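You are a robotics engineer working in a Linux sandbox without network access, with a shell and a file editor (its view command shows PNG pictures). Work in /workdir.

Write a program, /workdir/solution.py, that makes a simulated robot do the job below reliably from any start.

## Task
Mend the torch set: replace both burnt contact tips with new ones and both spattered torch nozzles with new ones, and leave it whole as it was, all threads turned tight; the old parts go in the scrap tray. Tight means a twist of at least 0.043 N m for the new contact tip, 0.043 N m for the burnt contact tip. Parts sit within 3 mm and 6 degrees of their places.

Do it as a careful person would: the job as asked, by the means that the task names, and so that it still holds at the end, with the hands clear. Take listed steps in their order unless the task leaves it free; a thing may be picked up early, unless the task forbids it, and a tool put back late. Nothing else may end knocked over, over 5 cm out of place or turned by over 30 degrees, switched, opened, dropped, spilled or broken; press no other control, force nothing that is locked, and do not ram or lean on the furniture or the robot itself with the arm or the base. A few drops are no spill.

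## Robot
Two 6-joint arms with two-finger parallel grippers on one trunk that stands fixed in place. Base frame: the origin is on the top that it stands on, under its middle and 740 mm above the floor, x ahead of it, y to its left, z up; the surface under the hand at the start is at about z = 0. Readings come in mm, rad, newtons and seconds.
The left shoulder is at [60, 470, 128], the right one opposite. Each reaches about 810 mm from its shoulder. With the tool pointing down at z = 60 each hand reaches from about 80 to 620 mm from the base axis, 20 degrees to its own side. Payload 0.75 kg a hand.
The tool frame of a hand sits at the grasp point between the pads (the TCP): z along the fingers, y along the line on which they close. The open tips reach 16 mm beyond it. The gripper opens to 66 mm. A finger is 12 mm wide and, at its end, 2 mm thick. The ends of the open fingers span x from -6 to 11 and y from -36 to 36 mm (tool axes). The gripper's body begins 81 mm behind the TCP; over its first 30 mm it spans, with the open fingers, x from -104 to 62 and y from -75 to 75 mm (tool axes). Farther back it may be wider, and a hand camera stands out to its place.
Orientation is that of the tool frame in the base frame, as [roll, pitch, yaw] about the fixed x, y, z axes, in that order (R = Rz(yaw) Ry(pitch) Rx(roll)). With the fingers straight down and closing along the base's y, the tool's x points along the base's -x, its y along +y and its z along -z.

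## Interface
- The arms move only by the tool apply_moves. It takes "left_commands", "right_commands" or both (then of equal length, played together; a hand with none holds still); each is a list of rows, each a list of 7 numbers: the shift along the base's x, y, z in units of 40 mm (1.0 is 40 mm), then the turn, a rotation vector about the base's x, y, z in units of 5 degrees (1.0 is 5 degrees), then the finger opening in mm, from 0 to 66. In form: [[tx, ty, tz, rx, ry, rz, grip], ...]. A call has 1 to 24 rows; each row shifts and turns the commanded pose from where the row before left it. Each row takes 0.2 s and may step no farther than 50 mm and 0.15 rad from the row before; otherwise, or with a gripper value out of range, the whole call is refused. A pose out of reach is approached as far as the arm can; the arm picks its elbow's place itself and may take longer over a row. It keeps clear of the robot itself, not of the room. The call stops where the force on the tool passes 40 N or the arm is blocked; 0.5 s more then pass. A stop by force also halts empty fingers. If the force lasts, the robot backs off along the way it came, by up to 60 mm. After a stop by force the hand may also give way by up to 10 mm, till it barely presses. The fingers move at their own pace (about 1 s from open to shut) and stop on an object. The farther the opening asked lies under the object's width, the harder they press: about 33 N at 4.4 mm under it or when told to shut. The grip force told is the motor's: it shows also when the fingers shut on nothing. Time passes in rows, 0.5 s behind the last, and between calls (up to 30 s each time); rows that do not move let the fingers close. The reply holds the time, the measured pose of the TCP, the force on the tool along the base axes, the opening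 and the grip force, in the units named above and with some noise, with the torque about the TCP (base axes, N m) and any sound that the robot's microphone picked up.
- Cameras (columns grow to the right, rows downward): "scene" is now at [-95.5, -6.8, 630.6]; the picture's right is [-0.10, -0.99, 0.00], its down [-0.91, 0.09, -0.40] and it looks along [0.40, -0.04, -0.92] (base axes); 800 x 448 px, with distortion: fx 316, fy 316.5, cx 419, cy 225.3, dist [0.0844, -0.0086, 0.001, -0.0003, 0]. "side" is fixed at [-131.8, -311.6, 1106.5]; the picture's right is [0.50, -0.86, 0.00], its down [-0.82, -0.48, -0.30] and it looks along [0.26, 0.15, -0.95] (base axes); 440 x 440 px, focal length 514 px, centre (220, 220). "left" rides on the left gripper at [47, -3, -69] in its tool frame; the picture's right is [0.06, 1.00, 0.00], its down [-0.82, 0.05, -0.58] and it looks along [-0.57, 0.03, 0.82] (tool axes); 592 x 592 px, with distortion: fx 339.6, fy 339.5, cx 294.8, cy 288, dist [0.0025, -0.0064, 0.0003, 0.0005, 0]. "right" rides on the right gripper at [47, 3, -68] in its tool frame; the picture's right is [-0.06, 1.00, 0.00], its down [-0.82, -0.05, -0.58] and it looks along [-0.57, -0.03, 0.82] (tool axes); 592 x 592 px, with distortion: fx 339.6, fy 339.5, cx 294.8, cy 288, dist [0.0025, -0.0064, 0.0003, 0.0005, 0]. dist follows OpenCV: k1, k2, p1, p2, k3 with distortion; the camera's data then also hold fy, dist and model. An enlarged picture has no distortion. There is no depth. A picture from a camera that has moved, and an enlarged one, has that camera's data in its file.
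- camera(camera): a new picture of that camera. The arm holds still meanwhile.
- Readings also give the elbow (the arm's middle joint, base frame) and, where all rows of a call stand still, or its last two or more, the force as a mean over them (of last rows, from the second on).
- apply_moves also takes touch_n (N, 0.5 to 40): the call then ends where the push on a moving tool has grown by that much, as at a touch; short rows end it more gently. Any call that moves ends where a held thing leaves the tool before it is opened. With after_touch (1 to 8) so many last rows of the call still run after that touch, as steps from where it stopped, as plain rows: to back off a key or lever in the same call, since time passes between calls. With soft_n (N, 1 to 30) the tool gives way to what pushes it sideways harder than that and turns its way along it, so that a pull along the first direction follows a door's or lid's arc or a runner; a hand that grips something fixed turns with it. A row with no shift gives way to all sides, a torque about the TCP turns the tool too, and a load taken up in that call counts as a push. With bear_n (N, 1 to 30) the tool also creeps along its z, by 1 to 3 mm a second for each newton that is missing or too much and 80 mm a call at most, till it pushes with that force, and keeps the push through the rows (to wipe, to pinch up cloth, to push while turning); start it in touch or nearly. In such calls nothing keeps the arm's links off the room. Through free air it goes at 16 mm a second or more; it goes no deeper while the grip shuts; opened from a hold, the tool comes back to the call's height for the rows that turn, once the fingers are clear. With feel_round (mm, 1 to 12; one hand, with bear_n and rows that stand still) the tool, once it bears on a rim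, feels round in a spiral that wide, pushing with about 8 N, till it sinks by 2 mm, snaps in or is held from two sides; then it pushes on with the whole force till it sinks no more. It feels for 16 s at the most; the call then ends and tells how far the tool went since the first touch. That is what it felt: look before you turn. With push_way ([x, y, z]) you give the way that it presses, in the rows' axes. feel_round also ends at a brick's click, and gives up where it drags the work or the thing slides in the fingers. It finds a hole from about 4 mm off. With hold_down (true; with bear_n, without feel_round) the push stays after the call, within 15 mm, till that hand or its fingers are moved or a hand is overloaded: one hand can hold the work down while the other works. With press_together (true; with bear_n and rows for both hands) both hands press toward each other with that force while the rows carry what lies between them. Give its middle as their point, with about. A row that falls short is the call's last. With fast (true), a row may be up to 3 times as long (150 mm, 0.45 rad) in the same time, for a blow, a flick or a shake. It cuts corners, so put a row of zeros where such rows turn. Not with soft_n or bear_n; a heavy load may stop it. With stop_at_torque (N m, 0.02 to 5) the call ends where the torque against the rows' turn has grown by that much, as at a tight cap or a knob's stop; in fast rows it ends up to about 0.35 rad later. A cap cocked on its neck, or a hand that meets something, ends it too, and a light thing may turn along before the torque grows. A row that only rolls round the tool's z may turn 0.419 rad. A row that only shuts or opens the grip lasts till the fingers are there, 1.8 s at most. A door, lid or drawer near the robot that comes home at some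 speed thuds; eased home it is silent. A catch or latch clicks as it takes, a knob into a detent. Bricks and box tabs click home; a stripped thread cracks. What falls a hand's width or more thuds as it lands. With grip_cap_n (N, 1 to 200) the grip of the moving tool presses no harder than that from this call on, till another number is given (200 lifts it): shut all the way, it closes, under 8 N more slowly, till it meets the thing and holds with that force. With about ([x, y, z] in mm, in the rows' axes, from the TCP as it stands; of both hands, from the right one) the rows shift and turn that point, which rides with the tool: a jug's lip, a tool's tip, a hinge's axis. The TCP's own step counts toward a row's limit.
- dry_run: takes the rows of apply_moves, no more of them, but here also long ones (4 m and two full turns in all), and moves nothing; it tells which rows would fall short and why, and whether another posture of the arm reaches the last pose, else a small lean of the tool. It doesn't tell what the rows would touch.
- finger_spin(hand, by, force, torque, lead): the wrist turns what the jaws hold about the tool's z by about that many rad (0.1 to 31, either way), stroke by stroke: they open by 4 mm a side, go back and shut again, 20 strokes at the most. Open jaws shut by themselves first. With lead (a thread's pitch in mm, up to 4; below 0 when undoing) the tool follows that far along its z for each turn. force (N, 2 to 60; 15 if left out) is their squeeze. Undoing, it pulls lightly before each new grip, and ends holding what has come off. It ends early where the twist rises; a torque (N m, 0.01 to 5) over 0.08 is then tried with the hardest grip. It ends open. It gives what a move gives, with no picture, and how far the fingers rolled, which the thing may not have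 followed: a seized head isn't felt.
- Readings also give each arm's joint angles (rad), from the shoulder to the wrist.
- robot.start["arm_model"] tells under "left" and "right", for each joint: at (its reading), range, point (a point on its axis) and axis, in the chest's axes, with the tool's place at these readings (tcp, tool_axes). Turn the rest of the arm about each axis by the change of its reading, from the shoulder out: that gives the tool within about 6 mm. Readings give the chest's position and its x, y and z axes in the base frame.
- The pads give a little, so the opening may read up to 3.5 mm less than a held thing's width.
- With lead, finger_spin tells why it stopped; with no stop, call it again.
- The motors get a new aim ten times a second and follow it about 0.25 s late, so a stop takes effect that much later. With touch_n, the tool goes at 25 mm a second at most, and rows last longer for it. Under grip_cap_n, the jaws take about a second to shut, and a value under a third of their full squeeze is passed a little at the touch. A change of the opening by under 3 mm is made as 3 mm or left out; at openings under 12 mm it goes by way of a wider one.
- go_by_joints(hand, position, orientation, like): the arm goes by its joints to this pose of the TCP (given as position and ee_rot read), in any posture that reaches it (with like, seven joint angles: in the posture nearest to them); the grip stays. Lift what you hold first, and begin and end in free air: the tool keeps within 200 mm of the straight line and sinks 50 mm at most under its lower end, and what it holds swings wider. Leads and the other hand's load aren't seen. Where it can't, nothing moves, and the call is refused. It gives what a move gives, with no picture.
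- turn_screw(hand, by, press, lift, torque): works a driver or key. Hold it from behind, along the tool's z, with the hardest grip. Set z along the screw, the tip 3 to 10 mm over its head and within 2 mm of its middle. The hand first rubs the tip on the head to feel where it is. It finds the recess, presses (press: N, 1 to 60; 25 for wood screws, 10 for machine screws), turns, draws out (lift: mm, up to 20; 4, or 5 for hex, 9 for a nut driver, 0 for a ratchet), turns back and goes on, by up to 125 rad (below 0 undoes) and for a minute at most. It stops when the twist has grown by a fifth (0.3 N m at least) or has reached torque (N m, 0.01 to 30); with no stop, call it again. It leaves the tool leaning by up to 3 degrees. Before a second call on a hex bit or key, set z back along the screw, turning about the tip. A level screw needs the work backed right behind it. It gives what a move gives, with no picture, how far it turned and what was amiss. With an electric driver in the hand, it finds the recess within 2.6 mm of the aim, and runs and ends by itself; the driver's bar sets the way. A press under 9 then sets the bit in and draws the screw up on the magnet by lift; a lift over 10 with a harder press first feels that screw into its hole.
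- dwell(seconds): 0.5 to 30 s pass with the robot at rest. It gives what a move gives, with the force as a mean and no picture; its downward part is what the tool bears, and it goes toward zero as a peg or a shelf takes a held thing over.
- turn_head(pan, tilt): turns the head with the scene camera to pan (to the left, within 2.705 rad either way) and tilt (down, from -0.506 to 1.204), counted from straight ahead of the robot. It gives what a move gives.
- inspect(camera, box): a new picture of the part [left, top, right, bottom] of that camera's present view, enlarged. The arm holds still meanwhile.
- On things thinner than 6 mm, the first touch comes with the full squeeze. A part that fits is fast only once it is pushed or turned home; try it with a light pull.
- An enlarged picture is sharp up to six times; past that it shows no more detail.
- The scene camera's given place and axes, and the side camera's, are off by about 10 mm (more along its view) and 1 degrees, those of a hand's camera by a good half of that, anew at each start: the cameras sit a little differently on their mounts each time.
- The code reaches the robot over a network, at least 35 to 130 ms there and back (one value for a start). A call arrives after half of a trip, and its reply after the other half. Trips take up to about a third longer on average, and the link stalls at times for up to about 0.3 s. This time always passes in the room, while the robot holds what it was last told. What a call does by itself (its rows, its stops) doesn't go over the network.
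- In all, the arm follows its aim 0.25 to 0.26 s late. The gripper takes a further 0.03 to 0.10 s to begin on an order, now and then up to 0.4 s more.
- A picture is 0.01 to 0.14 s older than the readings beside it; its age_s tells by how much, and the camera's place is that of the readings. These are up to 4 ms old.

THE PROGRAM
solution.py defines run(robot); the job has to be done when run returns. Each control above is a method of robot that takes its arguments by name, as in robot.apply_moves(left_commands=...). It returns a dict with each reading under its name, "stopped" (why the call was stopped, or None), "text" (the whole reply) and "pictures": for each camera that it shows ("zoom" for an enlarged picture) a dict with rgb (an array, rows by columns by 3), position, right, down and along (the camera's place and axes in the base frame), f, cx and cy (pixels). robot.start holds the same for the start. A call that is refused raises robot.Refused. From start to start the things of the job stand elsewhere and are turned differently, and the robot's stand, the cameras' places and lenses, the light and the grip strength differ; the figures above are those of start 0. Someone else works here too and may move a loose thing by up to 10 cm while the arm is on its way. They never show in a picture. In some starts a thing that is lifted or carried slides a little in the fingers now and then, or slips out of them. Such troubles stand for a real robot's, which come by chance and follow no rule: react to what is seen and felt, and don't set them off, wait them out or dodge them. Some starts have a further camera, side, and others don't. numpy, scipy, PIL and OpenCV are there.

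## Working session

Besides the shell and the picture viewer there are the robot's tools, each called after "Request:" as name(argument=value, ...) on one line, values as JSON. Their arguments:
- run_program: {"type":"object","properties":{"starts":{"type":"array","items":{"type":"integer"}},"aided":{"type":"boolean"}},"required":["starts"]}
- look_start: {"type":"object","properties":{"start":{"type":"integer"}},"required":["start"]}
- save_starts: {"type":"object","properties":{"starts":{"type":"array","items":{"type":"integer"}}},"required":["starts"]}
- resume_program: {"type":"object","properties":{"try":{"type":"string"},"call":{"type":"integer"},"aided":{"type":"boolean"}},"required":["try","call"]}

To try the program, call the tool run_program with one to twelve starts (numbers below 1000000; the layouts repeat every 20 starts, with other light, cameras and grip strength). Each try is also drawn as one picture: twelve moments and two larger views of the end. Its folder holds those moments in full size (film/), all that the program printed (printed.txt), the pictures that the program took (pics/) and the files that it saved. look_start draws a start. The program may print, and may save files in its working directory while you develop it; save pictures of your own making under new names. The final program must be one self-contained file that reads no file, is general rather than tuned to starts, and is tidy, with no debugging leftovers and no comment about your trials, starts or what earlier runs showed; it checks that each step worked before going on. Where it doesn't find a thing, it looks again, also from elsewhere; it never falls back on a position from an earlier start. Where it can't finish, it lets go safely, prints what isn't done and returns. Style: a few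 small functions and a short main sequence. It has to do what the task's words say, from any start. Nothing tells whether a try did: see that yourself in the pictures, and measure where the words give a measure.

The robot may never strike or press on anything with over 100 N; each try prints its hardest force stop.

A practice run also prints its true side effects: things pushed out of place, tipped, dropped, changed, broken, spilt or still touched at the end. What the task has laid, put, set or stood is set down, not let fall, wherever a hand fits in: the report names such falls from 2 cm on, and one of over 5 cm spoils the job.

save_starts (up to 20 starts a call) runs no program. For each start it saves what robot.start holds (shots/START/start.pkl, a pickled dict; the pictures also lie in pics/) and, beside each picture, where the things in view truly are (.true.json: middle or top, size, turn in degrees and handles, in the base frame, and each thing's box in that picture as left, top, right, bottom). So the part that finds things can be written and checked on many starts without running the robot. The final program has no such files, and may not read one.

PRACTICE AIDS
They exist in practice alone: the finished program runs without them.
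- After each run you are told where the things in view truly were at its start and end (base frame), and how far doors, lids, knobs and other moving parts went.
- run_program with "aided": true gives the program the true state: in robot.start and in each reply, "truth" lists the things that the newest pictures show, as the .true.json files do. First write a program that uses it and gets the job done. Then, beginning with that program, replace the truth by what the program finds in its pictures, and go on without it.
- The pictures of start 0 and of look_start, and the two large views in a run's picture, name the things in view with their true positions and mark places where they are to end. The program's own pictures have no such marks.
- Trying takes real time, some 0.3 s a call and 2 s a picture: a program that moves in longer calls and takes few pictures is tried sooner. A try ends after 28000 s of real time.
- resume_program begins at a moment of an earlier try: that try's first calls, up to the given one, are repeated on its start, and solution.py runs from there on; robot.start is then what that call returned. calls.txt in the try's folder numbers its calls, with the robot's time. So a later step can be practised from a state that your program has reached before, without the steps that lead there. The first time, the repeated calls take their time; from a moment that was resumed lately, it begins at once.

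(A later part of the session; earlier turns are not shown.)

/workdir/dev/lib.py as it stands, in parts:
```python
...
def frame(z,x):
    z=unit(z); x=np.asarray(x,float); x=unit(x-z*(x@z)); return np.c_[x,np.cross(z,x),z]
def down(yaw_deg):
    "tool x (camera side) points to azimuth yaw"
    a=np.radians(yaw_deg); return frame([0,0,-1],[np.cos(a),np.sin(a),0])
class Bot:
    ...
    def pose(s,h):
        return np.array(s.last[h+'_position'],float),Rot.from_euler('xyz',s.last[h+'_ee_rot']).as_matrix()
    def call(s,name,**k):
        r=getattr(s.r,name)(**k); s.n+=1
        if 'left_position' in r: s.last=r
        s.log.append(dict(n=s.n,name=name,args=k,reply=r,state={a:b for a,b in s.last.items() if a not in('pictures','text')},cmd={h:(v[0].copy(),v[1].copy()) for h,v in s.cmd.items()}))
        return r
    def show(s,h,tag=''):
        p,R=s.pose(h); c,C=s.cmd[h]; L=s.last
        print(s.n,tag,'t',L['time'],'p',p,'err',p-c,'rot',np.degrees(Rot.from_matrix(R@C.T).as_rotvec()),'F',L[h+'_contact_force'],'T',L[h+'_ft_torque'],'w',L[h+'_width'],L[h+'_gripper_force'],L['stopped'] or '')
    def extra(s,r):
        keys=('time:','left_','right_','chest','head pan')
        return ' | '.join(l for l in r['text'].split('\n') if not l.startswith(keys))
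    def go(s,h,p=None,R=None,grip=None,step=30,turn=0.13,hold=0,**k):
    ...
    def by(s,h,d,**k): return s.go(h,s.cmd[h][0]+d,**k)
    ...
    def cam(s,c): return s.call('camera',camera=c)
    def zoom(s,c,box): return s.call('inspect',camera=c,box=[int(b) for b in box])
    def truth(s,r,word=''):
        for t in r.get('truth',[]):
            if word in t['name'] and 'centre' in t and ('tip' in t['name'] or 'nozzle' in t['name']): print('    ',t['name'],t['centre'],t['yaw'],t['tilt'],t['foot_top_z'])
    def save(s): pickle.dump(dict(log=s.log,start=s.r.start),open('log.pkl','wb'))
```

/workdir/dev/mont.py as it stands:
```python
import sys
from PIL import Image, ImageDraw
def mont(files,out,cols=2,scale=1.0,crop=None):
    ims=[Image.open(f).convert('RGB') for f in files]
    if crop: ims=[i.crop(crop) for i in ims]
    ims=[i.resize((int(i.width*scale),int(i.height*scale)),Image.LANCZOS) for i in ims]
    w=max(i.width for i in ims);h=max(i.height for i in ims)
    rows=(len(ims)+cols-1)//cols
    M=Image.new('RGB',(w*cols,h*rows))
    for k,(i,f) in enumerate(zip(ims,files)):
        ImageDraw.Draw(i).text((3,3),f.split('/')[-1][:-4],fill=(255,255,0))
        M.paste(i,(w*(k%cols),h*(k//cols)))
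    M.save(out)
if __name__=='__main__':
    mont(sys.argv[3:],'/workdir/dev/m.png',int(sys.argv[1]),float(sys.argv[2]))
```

View /workdir/dev/m.png

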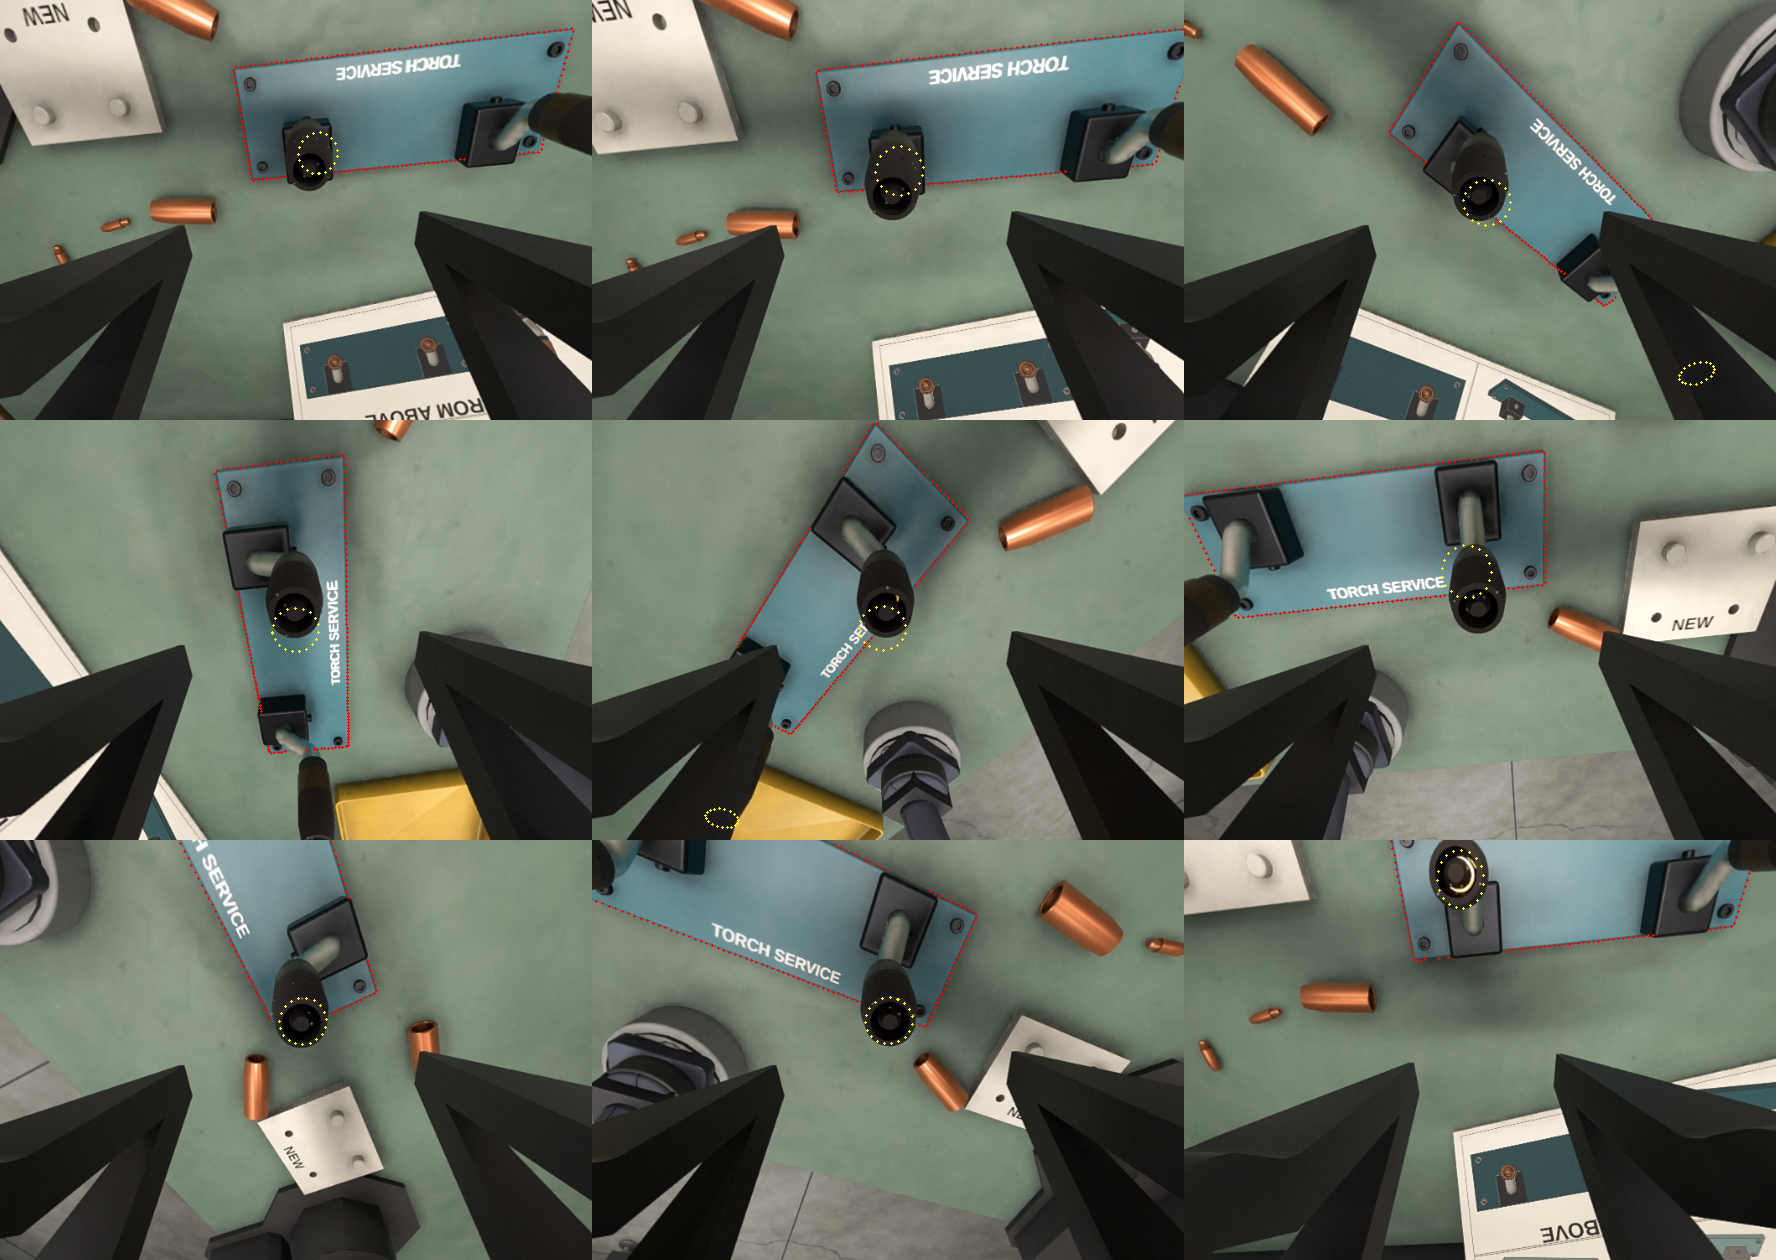

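```bash
cd /workdir; cat >> dev/lib.py <<'E'
def boxat(p,X,half):
    R=np.c_[p['right'],p['down'],p['along']]; q=(np.asarray(X,float)-p['position'])@R
    u=q[:2]/q[2]*p['f']+[p['cx'],p['cy']]
    h,w=p['rgb'].shape[:2]; u=np.clip(u,half,[w-half,h-half])
    return [u[0]-half,u[1]-half,u[0]+half,u[1]+half]
def settle(b,h,p,R,n=4,tol=0.6):
    for i in range(n):
        m,M=b.pose(h); c,C=b.cmd[h]
        e=np.array(p)-m; w=Rot.from_matrix(R@M.T).as_rotvec()
        if np.linalg.norm(e)<tol and np.linalg.norm(w)<0.008: break
        b.go(h,c+e,Rot.from_rotvec(w).as_matrix()@C,hold=1)
    b.show(h,'settled')
E
cat > solution.py <<'E'
import sys; sys.path.insert(0,'/workdir/dev')
from lib import *
def run(robot):
  b=Bot(robot)
  try:
    N=np.array([147,-135,0.])
    b.go('left',[240,330,300],frame([-0.2,-1,-0.5],[0,0,1]))
    b.go('left',[230,200,200],frame([-0.2,-1,-0.1],[0,0,1])); b.show('left')
    P=b.cam('left')['pictures']['left']
    def see(z=140,half=50): 
        r=b.zoom('left',boxat(P,N+[0,0,z],half)); b.truth(r,'r'); return r
    see(120)
    R=down(270+2)
    b.go('right',N+[0,0,260],down(180)); b.go('right',N+[0,0,200],R,grip=44)
    settle(b,'right',N+[0,0,200],R); b.cam('right')
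    b.by('right',[0,0,-58],step=10); settle(b,'right',N+[0,0,142],R); b.cam('right'); see()
    b.go('right',grip=0); b.show('right','shut'); b.cam('right'); see()
    for i in range(8):
        r=b.by('right',[0,0,5],step=2.5); b.show('right','pull'); print(b.extra(r))
    see()
    r=b.by('right',[0,0,50],step=5); b.show('right','pull'); see(); b.cam('right')
  finally: b.save()
E
```

```text
(no output)
```

Request:
run_program(starts=[0], aided=true)

```text
start 0: the program ran to its end; ended at 34 s after 33 calls; force stops 0; side effects: old nozzle1 is still touched; picture: runs/005_start0/film.png
truly, at the start (base frame, mm): new contact tip middle [266.0, -418.0, 5.0], turned -3.0 degrees; new torch nozzle middle [65.0, -224.0, 13.0], turned 151.0 degrees; new contact tip middle [232.0, -341.0, 5.0], turned 101.0 degrees; new torch nozzle middle [220.0, -262.0, 13.0], turned -6.0 degrees; burnt contact tip middle [147.0, 15.0, 149.0], turned -90.0 degrees; burnt contact tip middle [147.0, -135.0, 149.0], turned -90.0 degrees; spattered torch nozzle middle [147.0, 15.0, 135.0], turned -90.0 degrees; spattered torch nozzle middle [147.0, -135.0, 135.0], turned -90.0 degrees; scrap tray top [24.0, 219.0, 4.0], turned -84.0 degrees; tripod work light middle [99.0, 856.0, -40.0], turned 90.0 degrees
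truly, at the end (base frame, mm): new contact tip middle [266.0, -418.0, 5.0], turned -3.0 degrees; new torch nozzle middle [65.0, -224.0, 13.0], turned 151.0 degrees; new contact tip middle [232.0, -341.0, 5.0], turned 101.0 degrees; new torch nozzle middle [220.0, -262.0, 13.0], turned -6.0 degrees; burnt contact tip middle [147.0, 15.0, 149.0], turned -90.0 degrees; burnt contact tip middle [147.0, -135.0, 149.0], turned -90.0 degrees; spattered torch nozzle middle [147.0, 15.0, 135.0], turned -90.0 degrees; spattered torch nozzle middle [147.0, -131.0, 213.0], turned -90.0 degrees; scrap tray top [24.0, 219.0, 4.0], turned -84.0 degrees; scrap tray middle [24.0, 219.0, 15.0], turned -84.0 degrees; torch neck leaflet middle [437.0, 42.0, 133.0], turned -79.0 degrees
0.0] w 24.1 32.5 
right joints allow a turn about the tool's z of: [3.316, -2.618]
23 pull t 25.3 p [ 146.8 -135.4  144.2] err [-1.2 -3.3 -7.3] rot [-0.42  0.62 -0.07] F [1.9, 0.3, -12.0] T [0.24, -0.07, 0.03] w 24.1 32.8 
right joints allow a turn about the tool's z of: [3.316, -2.618]
24 pull t 26.3 p [ 146.9 -135.2  148.5] err [-1.1 -3.1 -8. ] rot [-0.71  0.72 -0.07] F [1.5, 0.1, -5.5] T [0.14, -0.08, -0.01] w 24.1 33.0 
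right joints allow a turn about the tool's z of: [3.316, -2.618]
25 pull t 27.3 p [ 147.  -134.8  153. ] err [-1.  -2.7 -8.5] rot [-1.    0.71 -0.07] F [1.4, -0.8, -2.9] T [0.06, -0.04, -0.03] w 24.1 32.9 
right joints allow a turn about the tool's z of: [3.316, -2.618] | heard: pop
26 pull t 28.3 p [ 147.  -134.4  157.3] err [-1.  -2.3 -9.2] rot [-1.11  0.76  0.04] F [1.7, -0.8, -2.0] T [0.08, -0.06, 0.01] w 24.1 33.2 
right joints allow a turn about the tool's z of: [3.316, -2.618]
27 pull t 29.3 p [ 146.9 -133.9  161.2] err [ -1.1  -1.8 -10.3] rot [-1.29  0.87  0.04] F [1.0, 0.9, -2.4] T [0.14, -0.04, 0.01] w 24.1 32.9 
right joints allow a turn about the tool's z of: [3.316, -2.618]
28 pull t 30.2 p [ 146.8 -133.8  165.2] err [ -1.2  -1.7 -11.3] rot [-1.4   0.87  0.04] F [0.2, 0.1, -1.5] T [0.06, -0.02, 0.04] w 24.1 33.2 
right joints allow a turn about the tool's z of: [3.316, -2.618]
29 pull t 31.2 p [ 146.9 -133.9  170.1] err [ -1.1  -1.8 -11.4] rot [-1.4   0.87  0.04] F [1.5, 1.0, -2.9] T [0.09, -0.03, 0.04] w 24.1 32.9 
right joints allow a turn about the tool's z of: [3.316, -2.618]
     new torch nozzle [65.0, -224.0, 13.0] 151.0 90 [-1.0, 26.0]
     new torch nozzle [220.0, -262.0, 13.0] -6.0 90 [0.0, 26.0]
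     burnt contact tip [147.0, 15.0, 149.0] -90.0 0 [133.0, 165.0]
     burnt contact tip [147.0, -135.0, 149.0] -90.0 0 [133.0, 165.0]
     spattered torch nozzle [147.0, 15.0, 135.0] -90.0 0 [105.0, 165.0]
     spattered torch nozzle [147.0, -133.0, 164.0] -90.0 1 [134.0, 195.0]
31 pull t 34.0 p [ 147.3 -131.8  219.2] err [ -0.7   0.3 -12.3] rot [-1.4   0.87  0.04] F [-0.3, 0.8, -3.2] T [0.1, 0.0, 0.05] w 24.1 32.7 
     new torch nozzle [65.0, -224.0, 13.0] 151.0 90 [-1.0, 26.0]
     new torch nozzle [220.0, -262.0, 13.0] -6.0 90 [0.0, 26.0]
     burnt contact tip [147.0, 15.0, 149.0] -90.0 0 [133.0, 165.0]
     burnt contact tip [147.0, -135.0, 149.0] -90.0 0 [133.0, 165.0]
     spattered torch nozzle [147.0, 15.0, 135.0] -90.0 0 [105.0, 165.0]
     spattered torch nozzle [147.0, -131.0, 213.0] -90.0 1 [183.0, 244.0]
```

```bash
cd /workdir; d=$(ls -d runs/* | tail -1); grep -v "^   \|joints allow" $d/printed.txt; python3 dev/mont.py 3 0.9 $(ls $d/pics/*.png | grep -v 000_ | tail -9)
```

```text
2  t 5.4 p [229.2 200.1 203.5] err [-0.8  0.1  3.5] rot [ 1.17 -0.28 -0.19] F [0.0, 0.4, 1.7] T [-0.05, 0.04, -0.09] w 65.9 0.2 
10 settled t 15.6 p [ 147.9 -134.3  200.8] err [-2.2 -2.2  0.3] rot [0.2  0.73 0.26] F [-0.7, -3.4, -1.4] T [0.05, -0.02, 0.0] w 44.1 0.1 
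16 settled t 21.5 p [ 147.  -135.6  140.8] err [-1.  -3.5 -0.7] rot [0.05 0.4  0.05] F [-1.0, -2.4, -0.3] T [-0.02, 0.03, 0.03] w 44.1 0.0 
19 shut t 23.1 p [ 147.  -135.4  140.9] err [-1.  -3.3 -0.6] rot [0.04 0.52 0.05] F [-0.7, -3.7, 0.3] T [-0.01, -0.03, 0.01] w 24.1 33.1 
22 pull t 24.3 p [ 147.  -135.4  140.9] err [-1.  -3.3 -5.6] rot [-0.07  0.51 -0.06] F [0.7, -0.7, -9.1] T [0.21, -0.06, 0.0] w 24.1 32.5 
23 pull t 25.3 p [ 146.8 -135.4  144.2] err [-1.2 -3.3 -7.3] rot [-0.42  0.62 -0.07] F [1.9, 0.3, -12.0] T [0.24, -0.07, 0.03] w 24.1 32.8 
24 pull t 26.3 p [ 146.9 -135.2  148.5] err [-1.1 -3.1 -8. ] rot [-0.71  0.72 -0.07] F [1.5, 0.1, -5.5] T [0.14, -0.08, -0.01] w 24.1 33.0 
25 pull t 27.3 p [ 147.  -134.8  153. ] err [-1.  -2.7 -8.5] rot [-1.    0.71 -0.07] F [1.4, -0.8, -2.9] T [0.06, -0.04, -0.03] w 24.1 32.9 
26 pull t 28.3 p [ 147.  -134.4  157.3] err [-1.  -2.3 -9.2] rot [-1.11  0.76  0.04] F [1.7, -0.8, -2.0] T [0.08, -0.06, 0.01] w 24.1 33.2 
27 pull t 29.3 p [ 146.9 -133.9  161.2] err [ -1.1  -1.8 -10.3] rot [-1.29  0.87  0.04] F [1.0, 0.9, -2.4] T [0.14, -0.04, 0.01] w 24.1 32.9 
28 pull t 30.2 p [ 146.8 -133.8  165.2] err [ -1.2  -1.7 -11.3] rot [-1.4   0.87  0.04] F [0.2, 0.1, -1.5] T [0.06, -0.02, 0.04] w 24.1 33.2 
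29 pull t 31.2 p [ 146.9 -133.9  170.1] err [ -1.1  -1.8 -11.4] rot [-1.4   0.87  0.04] F [1.5, 1.0, -2.9] T [0.09, -0.03, 0.04] w 24.1 32.9 
31 pull t 34.0 p [ 147.3 -131.8  219.2] err [ -0.7   0.3 -12.3] rot [-1.4   0.87  0.04] F [-0.3, 0.8, -3.2] T [0.1, 0.0, 0.05] w 24.1 32.7 
```

View /workdir/dev/m.png

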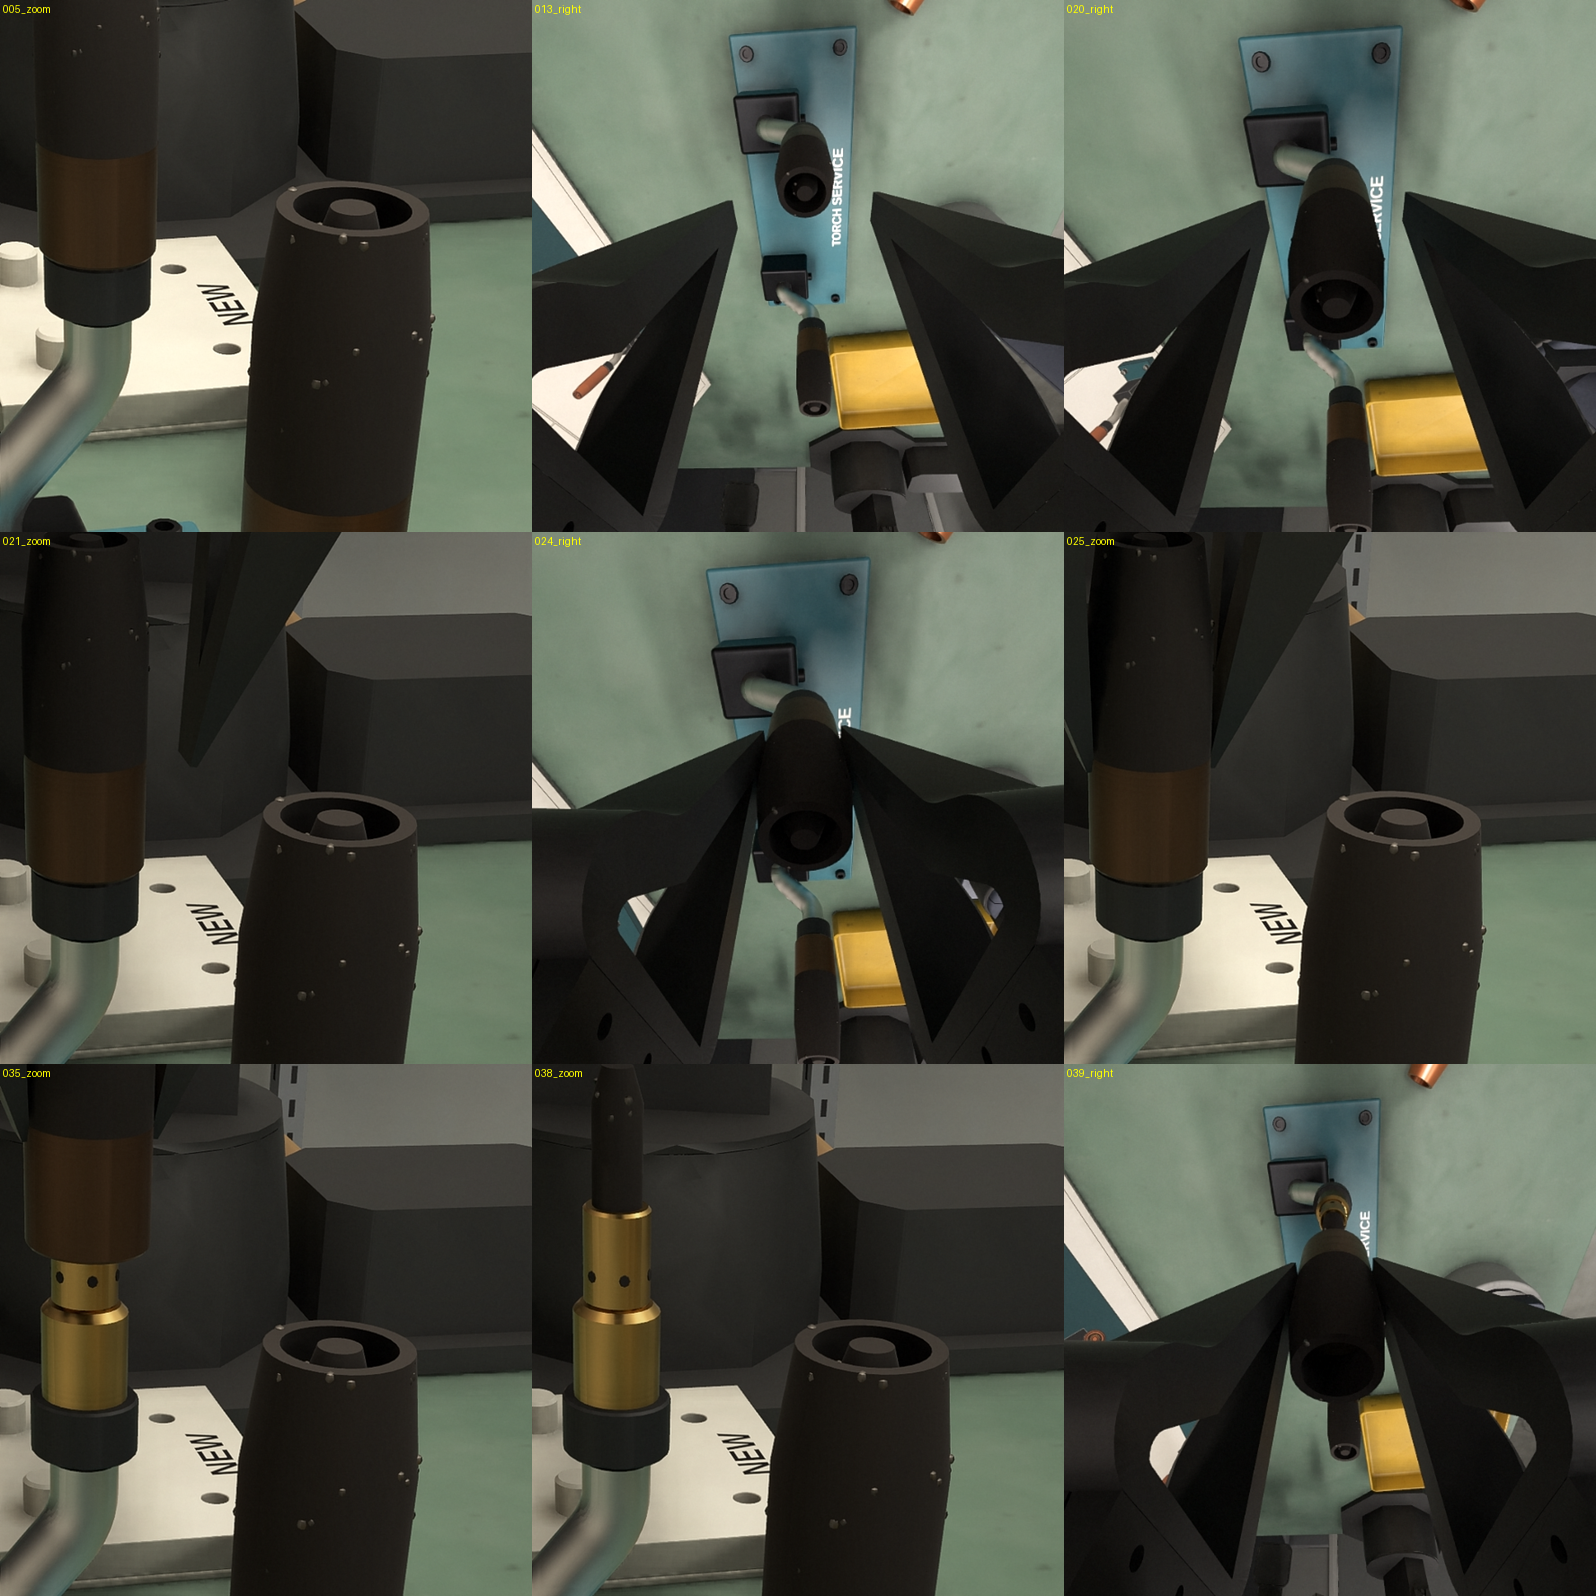

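```bash
cd /workdir; cat >> dev/lib.py <<'E'
def brief(b,r,word):
    return [(t['centre'],t['yaw'],t['tilt']) for t in r.get('truth',[]) if word in t['name']]
E
cat > solution.py <<'E'
import sys; sys.path.insert(0,'/workdir/dev')
from lib import *
def run(robot):
  b=Bot(robot)
  try:
    N=np.array([147,-135,0.]); b.grip['right']=0
    def see(): 
        r=b.zoom('left',[225,95,325,195]); print('   ',brief(b,r,'burnt')); return r
    P=b.cam('left')['pictures']['left']
    bx=np.array(boxat(P,N+[0,0,150],50))+[-32,0,-32,0]
    def see(): 
        r=b.zoom('left',bx); print('   ',brief(b,r,'burnt')); return r
    R=down(272)
    b.go('right',[260,-200,230],R); b.go('right',[260,-200,70],R)
    r=b.by('right',[0,0,-40],step=4,touch_n=5); b.show('right','down'); print(b.extra(r))
    b.go('right',grip=50); b.by('right',[0,0,190]); 
    b.go('right',N+[0,0,200],R,grip=26); settle(b,'right',N+[0,0,200],R); b.zoom('right',[200,130,400,330])
    b.by('right',[0,0,-38],step=10); settle(b,'right',N+[0,0,162],R); b.zoom('right',[200,130,400,330]); see()
    b.go('right',grip=0); b.show('right','shut'); b.zoom('right',[200,130,400,330]); see()
    for i in range(5):
        r=b.call('finger_spin',hand='right',by=6.28*(1 if i==0 else -1),lead=1 if i==0 else -1,force=25); b.show('right','spin'); print(b.extra(r),r['right_joint angles']); see()
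  finally: b.save()
E
```

```text
(no output)
```

Request:
resume_program(try="runs/005_start0", call=31, aided=true)

```text
start 0: the program ran to its end; ended at 203 s after 32 calls; force stops 0; side effects: none; picture: runs/006_start0/film.png
truly, at the start (base frame, mm): new contact tip middle [266.0, -418.0, 5.0], turned -3.0 degrees; new torch nozzle middle [65.0, -224.0, 13.0], turned 151.0 degrees; new contact tip middle [232.0, -341.0, 5.0], turned 101.0 degrees; new torch nozzle middle [220.0, -262.0, 13.0], turned -6.0 degrees; burnt contact tip middle [147.0, 15.0, 149.0], turned -90.0 degrees; burnt contact tip middle [147.0, -135.0, 149.0], turned -90.0 degrees; spattered torch nozzle middle [147.0, 15.0, 135.0], turned -90.0 degrees; spattered torch nozzle middle [147.0, -135.0, 135.0], turned -90.0 degrees; scrap tray top [24.0, 219.0, 4.0], turned -84.0 degrees; tripod work light middle [99.0, 856.0, -40.0], turned 90.0 degrees
truly, at the end (base frame, mm): new contact tip middle [266.0, -418.0, 5.0], turned -3.0 degrees; new torch nozzle middle [65.0, -224.0, 13.0], turned 151.0 degrees; new contact tip middle [232.0, -341.0, 5.0], turned 101.0 degrees; new torch nozzle middle [220.0, -262.0, 13.0], turned -6.0 degrees; burnt contact tip middle [147.0, 15.0, 149.0], turned -90.0 degrees; burnt contact tip middle [147.0, -135.0, 153.0], turned -84.0 degrees; spattered torch nozzle middle [147.0, 15.0, 135.0], turned -90.0 degrees; spattered torch nozzle middle [259.0, -201.0, 30.0], turned -90.0 degrees; scrap tray top [24.0, 219.0, 4.0], turned -84.0 degrees; scrap tray middle [24.0, 219.0, 15.0], turned -84.0 degrees; torch neck leaflet middle [437.0, 42.0, 133.0], turned -79.0 degrees
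4 down t 40.0 p [ 258.8 -202.3   45.8] err [-1.2 -2.3 15.8] rot [ 1.9  -0.31  0.1 ] F [-0.1, 0.3, 1.5] T [-0.1, 0.04, 0.02] w 24.1 33.1 
right joints allow a turn about the tool's z of: [3.665, -2.269]
11 settled t 48.8 p [ 148.1 -133.7  199.6] err [-1.  -2.2  9.6] rot [ 1.22 -0.54  0.19] F [-0.5, 0.1, 1.3] T [-0.08, -0.01, 0.01] w 26.0 0.1 
17 settled t 54.3 p [ 147.  -135.1  160.5] err [-1.3 -2.  11.5] rot [ 1.67 -0.21 -0.11] F [0.2, -0.6, -0.1] T [0.06, 0.0, 0.01] w 26.0 0.1 
    [([147.0, 15.0, 149.0], -90.0, 0), ([147.0, -135.0, 149.0], -90.0, 0)]
20 shut t 55.5 p [ 146.9 -135.2  160.5] err [-1.4 -2.1 11.5] rot [ 1.67 -0.21 -0.11] F [-0.2, -0.5, 0.2] T [0.06, -0.03, 0.01] w 8.4 33.3 
    [([147.0, 15.0, 149.0], -90.0, 0), ([147.0, -135.0, 149.0], -90.0, 0)]
23 spin t 80.9 p [ 147.  -135.5  160.5] err [-1.3 -2.4 11.5] rot [  1.38  -0.99 -48.41] F [-0.2, 0.6, 0.3] T [0.04, -0.01, 0.0] w 15.5 0.1 it turns too hard, or the strokes slip, at about 0.14 N m
fingers rolled: 3.526 | strokes: 4 | stopped: it turns too hard, or the strokes slip, at about 0.14 N m [1.318, -0.016, 0.0, 1.819, 0.0, 1.346, 0.552]
    [([147.0, 15.0, 149.0], -90.0, 0), ([147.0, -135.0, 149.0], -86.0, 0)]
25 spin t 105.0 p [ 146.9 -135.8  161.7] err [-1.4 -2.7 12.7] rot [  0.85   2.53 131.07] F [0.7, 0.1, 0.0] T [0.04, -0.02, 0.01] w 15.8 0.2 
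fingers rolled: -6.283 | strokes: 3 [1.318, -0.017, 0.0, 1.815, -0.002, 1.349, -2.58]
    [([147.0, 15.0, 149.0], -90.0, 0), ([147.0, -135.0, 150.0], -85.0, 0)]
27 spin t 137.4 p [ 146.9 -135.8  163.1] err [-1.4 -2.7 14.1] rot [  1.     2.47 130.56] F [0.4, 0.2, 0.1] T [0.02, -0.04, -0.01] w 15.8 0.0 
fingers rolled: -6.283 | strokes: 3 [1.316, -0.019, 0.0, 1.812, 0.0, 1.353, -2.573]
    [([147.0, 15.0, 149.0], -90.0, 0), ([147.0, -135.0, 152.0], -85.0, 0)]
29 spin t 170.1 p [ 147.1 -135.8  166.4] err [-1.2 -2.7 17.4] rot [  1.06   2.59 130.1 ] F [0.4, -1.5, -1.1] T [0.08, -0.03, -0.03] w 15.8 0.1 
fingers rolled: -6.283 | strokes: 3 [1.316, -0.019, 0.0, 1.803, 0.002, 1.367, -2.566]
    [([147.0, 15.0, 149.0], -90.0, 0), ([147.0, -135.0, 153.0], -86.0, 0)]
31 spin t 202.9 p [ 147.2 -136.   170.5] err [-1.1 -2.9 21.5] rot [  1.11   2.64 129.06] F [-0.2, -0.6, -1.7] T [0.08, -0.04, 0.02] w 15.8 0.1 
fingers rolled: -6.283 | strokes: 3 [1.314, -0.023, 0.0, 1.791, 0.002, 1.381, -2.55]
    [([147.0, 15.0, 149.0], -90.0, 0), ([147.0, -135.0, 153.0], -84.0, 0)]
```

```bash
cd /workdir; d=$(ls -d runs/* | tail -1); echo $d; python3 dev/mont.py 4 0.65 $(ls $d/pics/*zoom.png | tail -12)
```

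```text
runs/006_start0
```

View /workdir/dev/m.png

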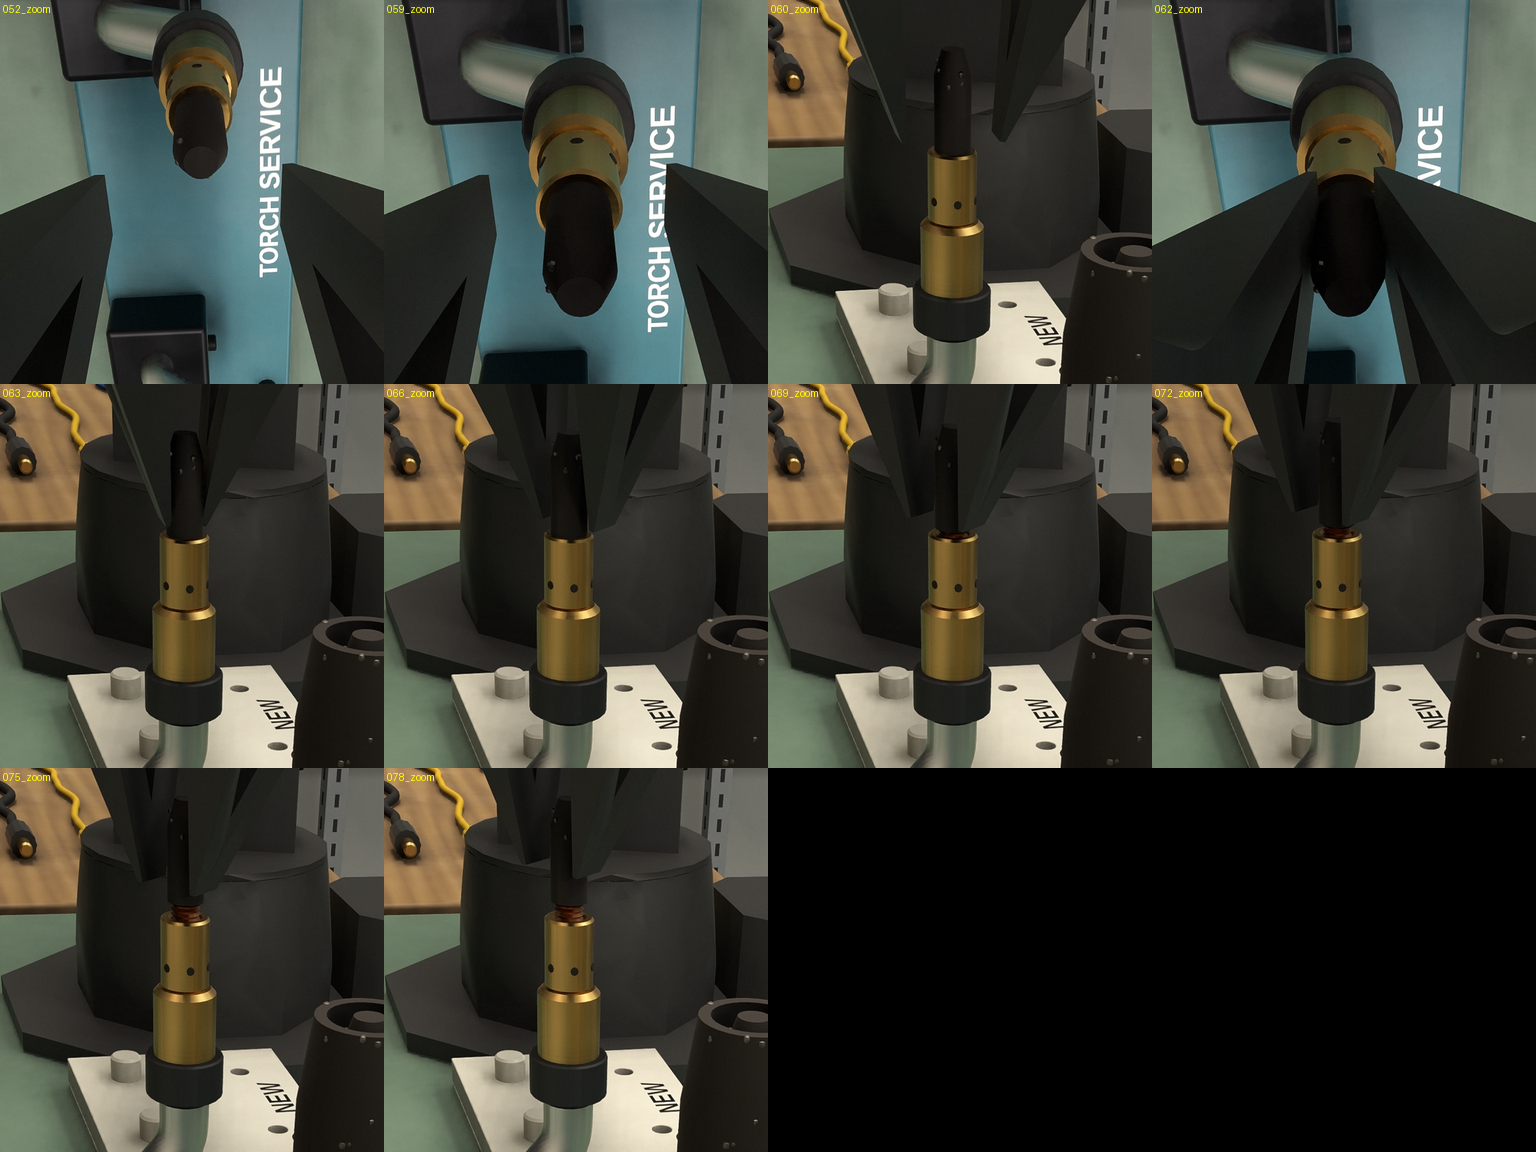

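```bash
cd /workdir; tail -3 runs/006_start0/calls.txt; cat > solution.py <<'E'
import sys; sys.path.insert(0,'/workdir/dev')
from lib import *
def run(robot):
  b=Bot(robot)
  try:
    t0=time.time()
    N=np.array([147,-135,0.]); b.grip['right']=16
    P=b.cam('left')['pictures']['left']
    bx=np.array(boxat(P,N+[0,0,150],50))+[-32,0,-32,0]
    def see(): 
        r=b.zoom('left',bx); print('   ',brief(b,r,'burnt')[1:]); return r
    R=down(272)
    b.go('right',R=R,turn=0.14); settle(b,'right',N+[0,0,168],R)
    b.go('right',grip=0); b.show('right','shut'); see()
    b.by('right',[0,0,30],step=5); b.show('right','up'); see(); b.zoom('right',[240,160,340,260])
    for off in ([1,0],[2,0],[3,0],[0,2],[0,-3]):
        settle(b,'right',N+[*off,180],R,n=6,tol=0.4); see()
        r=b.by('right',[0,0,-18],step=2,touch_n=5); b.show('right',f'down {off}'); see()
        b.by('right',[0,0,20],step=5)
    print('real',time.time()-t0)
  finally: b.save()
E
```

```text
61 170.1 s inspect
62 202.9 s finger_spin
63 203.0 s inspect
```

Request:
resume_program(try="runs/006_start0", call=62, aided=true)

```text
start 0: the program ran to its end; ended at 265 s after 61 calls; force stops 0; side effects: old tip1 is still touched; picture: runs/007_start0/film.png
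truly, at the start (base frame, mm): new contact tip middle [266.0, -418.0, 5.0], turned -3.0 degrees; new torch nozzle middle [65.0, -224.0, 13.0], turned 151.0 degrees; new contact tip middle [232.0, -341.0, 5.0], turned 101.0 degrees; new torch nozzle middle [220.0, -262.0, 13.0], turned -6.0 degrees; burnt contact tip middle [147.0, 15.0, 149.0], turned -90.0 degrees; burnt contact tip middle [147.0, -135.0, 149.0], turned -90.0 degrees; spattered torch nozzle middle [147.0, 15.0, 135.0], turned -90.0 degrees; spattered torch nozzle middle [147.0, -135.0, 135.0], turned -90.0 degrees; scrap tray top [24.0, 219.0, 4.0], turned -84.0 degrees; tripod work light middle [99.0, 856.0, -40.0], turned 90.0 degrees
truly, at the end (base frame, mm): new contact tip middle [266.0, -418.0, 5.0], turned -3.0 degrees; new torch nozzle middle [65.0, -224.0, 13.0], turned 151.0 degrees; new contact tip middle [232.0, -341.0, 5.0], turned 101.0 degrees; new torch nozzle middle [220.0, -262.0, 13.0], turned -6.0 degrees; burnt contact tip middle [147.0, 15.0, 149.0], turned -90.0 degrees; burnt contact tip middle [147.0, -139.0, 170.0], turned -84.0 degrees; spattered torch nozzle middle [147.0, 15.0, 135.0], turned -90.0 degrees; spattered torch nozzle middle [259.0, -201.0, 30.0], turned -90.0 degrees; scrap tray top [24.0, 219.0, 4.0], turned -84.0 degrees; scrap tray middle [24.0, 219.0, 15.0], turned -84.0 degrees; torch neck leaflet middle [437.0, 42.0, 133.0], turned -79.0 degrees

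    [([147.0, -135.0, 177.0], -84.0, 1)]
17 settled t 220.0 p [ 147.8 -135.3  182.7] err [ 0.2 -0.6 -1.2] rot [-1.87 -0.35 -0.26] F [0.7, -2.8, -3.0] T [0.09, 0.03, 0.04] w 8.4 33.3 
    [([148.0, -135.0, 171.0], -84.0, 1)]
19 down [1, 0] t 222.5 p [ 147.8 -134.4  172.7] err [0.2 0.3 6.8] rot [-1.18 -0.49 -0.26] F [-0.8, 0.6, 1.6] T [-0.09, 0.01, 0.02] w 8.4 33.0 
    [([148.0, -134.0, 160.0], -84.0, 1)]
27 settled t 230.2 p [ 149.2 -135.4  178. ] err [ 0.4 -0.8  3.6] rot [-1.41 -0.55  0.01] F [0.8, -0.8, 1.4] T [-0.05, 0.01, -0.01] w 8.4 32.6 
    [([149.0, -136.0, 166.0], -84.0, 0)]
29 down [2, 0] t 232.5 p [ 149.  -135.8  169.3] err [0. 0. 0.] rot [0. 0. 0.] F [-0.1, -1.3, -1.1] T [0.08, -0.03, 0.0] w 8.6 32.8 stopped in row 8 (right hand): the force on the tool changed by as much as was asked; the commanded pose now lies on the row's line, as far along as the tool got
    [([149.0, -136.0, 157.0], -84.0, 0)]
37 settled t 240.0 p [ 150.  -135.2  180.6] err [ 0.9  2.3 -4.8] rot [-0.82  0.45 -0.16] F [1.1, 0.8, -0.6] T [0.13, 0.0, -0.02] w 8.6 32.7 
    [([150.0, -135.0, 168.0], -84.0, 1)]
39 down [3, 0] t 242.8 p [ 149.1 -135.9  169.1] err [0. 0. 0.] rot [0. 0. 0.] F [0.8, -0.4, 3.2] T [0.0, 0.01, 0.01] w 8.6 32.9 stopped in row 9 (right hand): the force on the tool changed by as much as was asked; the commanded pose now lies on the row's line, as far along as the tool got
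    [([149.0, -136.0, 157.0], -84.0, 1)]
47 settled t 250.3 p [ 147.1 -132.3  179.5] err [-0.5  0.4  2.8] rot [ 0.35 -0.1  -0.04] F [-0.4, 0.8, 0.7] T [0.05, 0.01, 0.01] w 8.6 32.8 
    [([147.0, -132.0, 167.0], -84.0, 0)]
49 down [0, 2] t 252.8 p [ 146.6 -133.9  169.4] err [0. 0. 0.] rot [0. 0. 0.] F [-0.3, -2.1, -1.2] T [0.11, -0.02, -0.03] w 8.6 32.7 stopped in row 9 (right hand): the force on the tool changed by as much as was asked; the commanded pose now lies on the row's line, as far along as the tool got
    [([147.0, -134.0, 157.0], -84.0, 0)]
57 settled t 260.3 p [ 147.1 -138.5  180.4] err [ 0.9 -0.1 -4.7] rot [-0.98  0.21 -0.21] F [0.3, -1.7, -2.3] T [-0.01, -0.02, 0.0] w 8.6 32.6 
    [([147.0, -138.0, 168.0], -84.0, 1)]
59 down [0, -3] t 263.1 p [ 146.9 -137.6  169.3] err [0. 0. 0.] rot [0. 0. 0.] F [-0.7, 0.5, 2.8] T [-0.02, -0.02, 0.01] w 8.6 33.0 stopped in row 9 (right hand): the force on the tool changed by as much as was asked; the commanded pose now lies on the row's line, as far along as the tool got
    [([147.0, -137.0, 157.0], -84.0, 1)]
real 64.17189526557922
```

```bash
cd /workdir; d=$(ls -d runs/* | tail -1); echo $d; python3 dev/mont.py 5 0.55 $(ls $d/pics/*zoom.png | tail -13)
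```

```text
runs/007_start0
```

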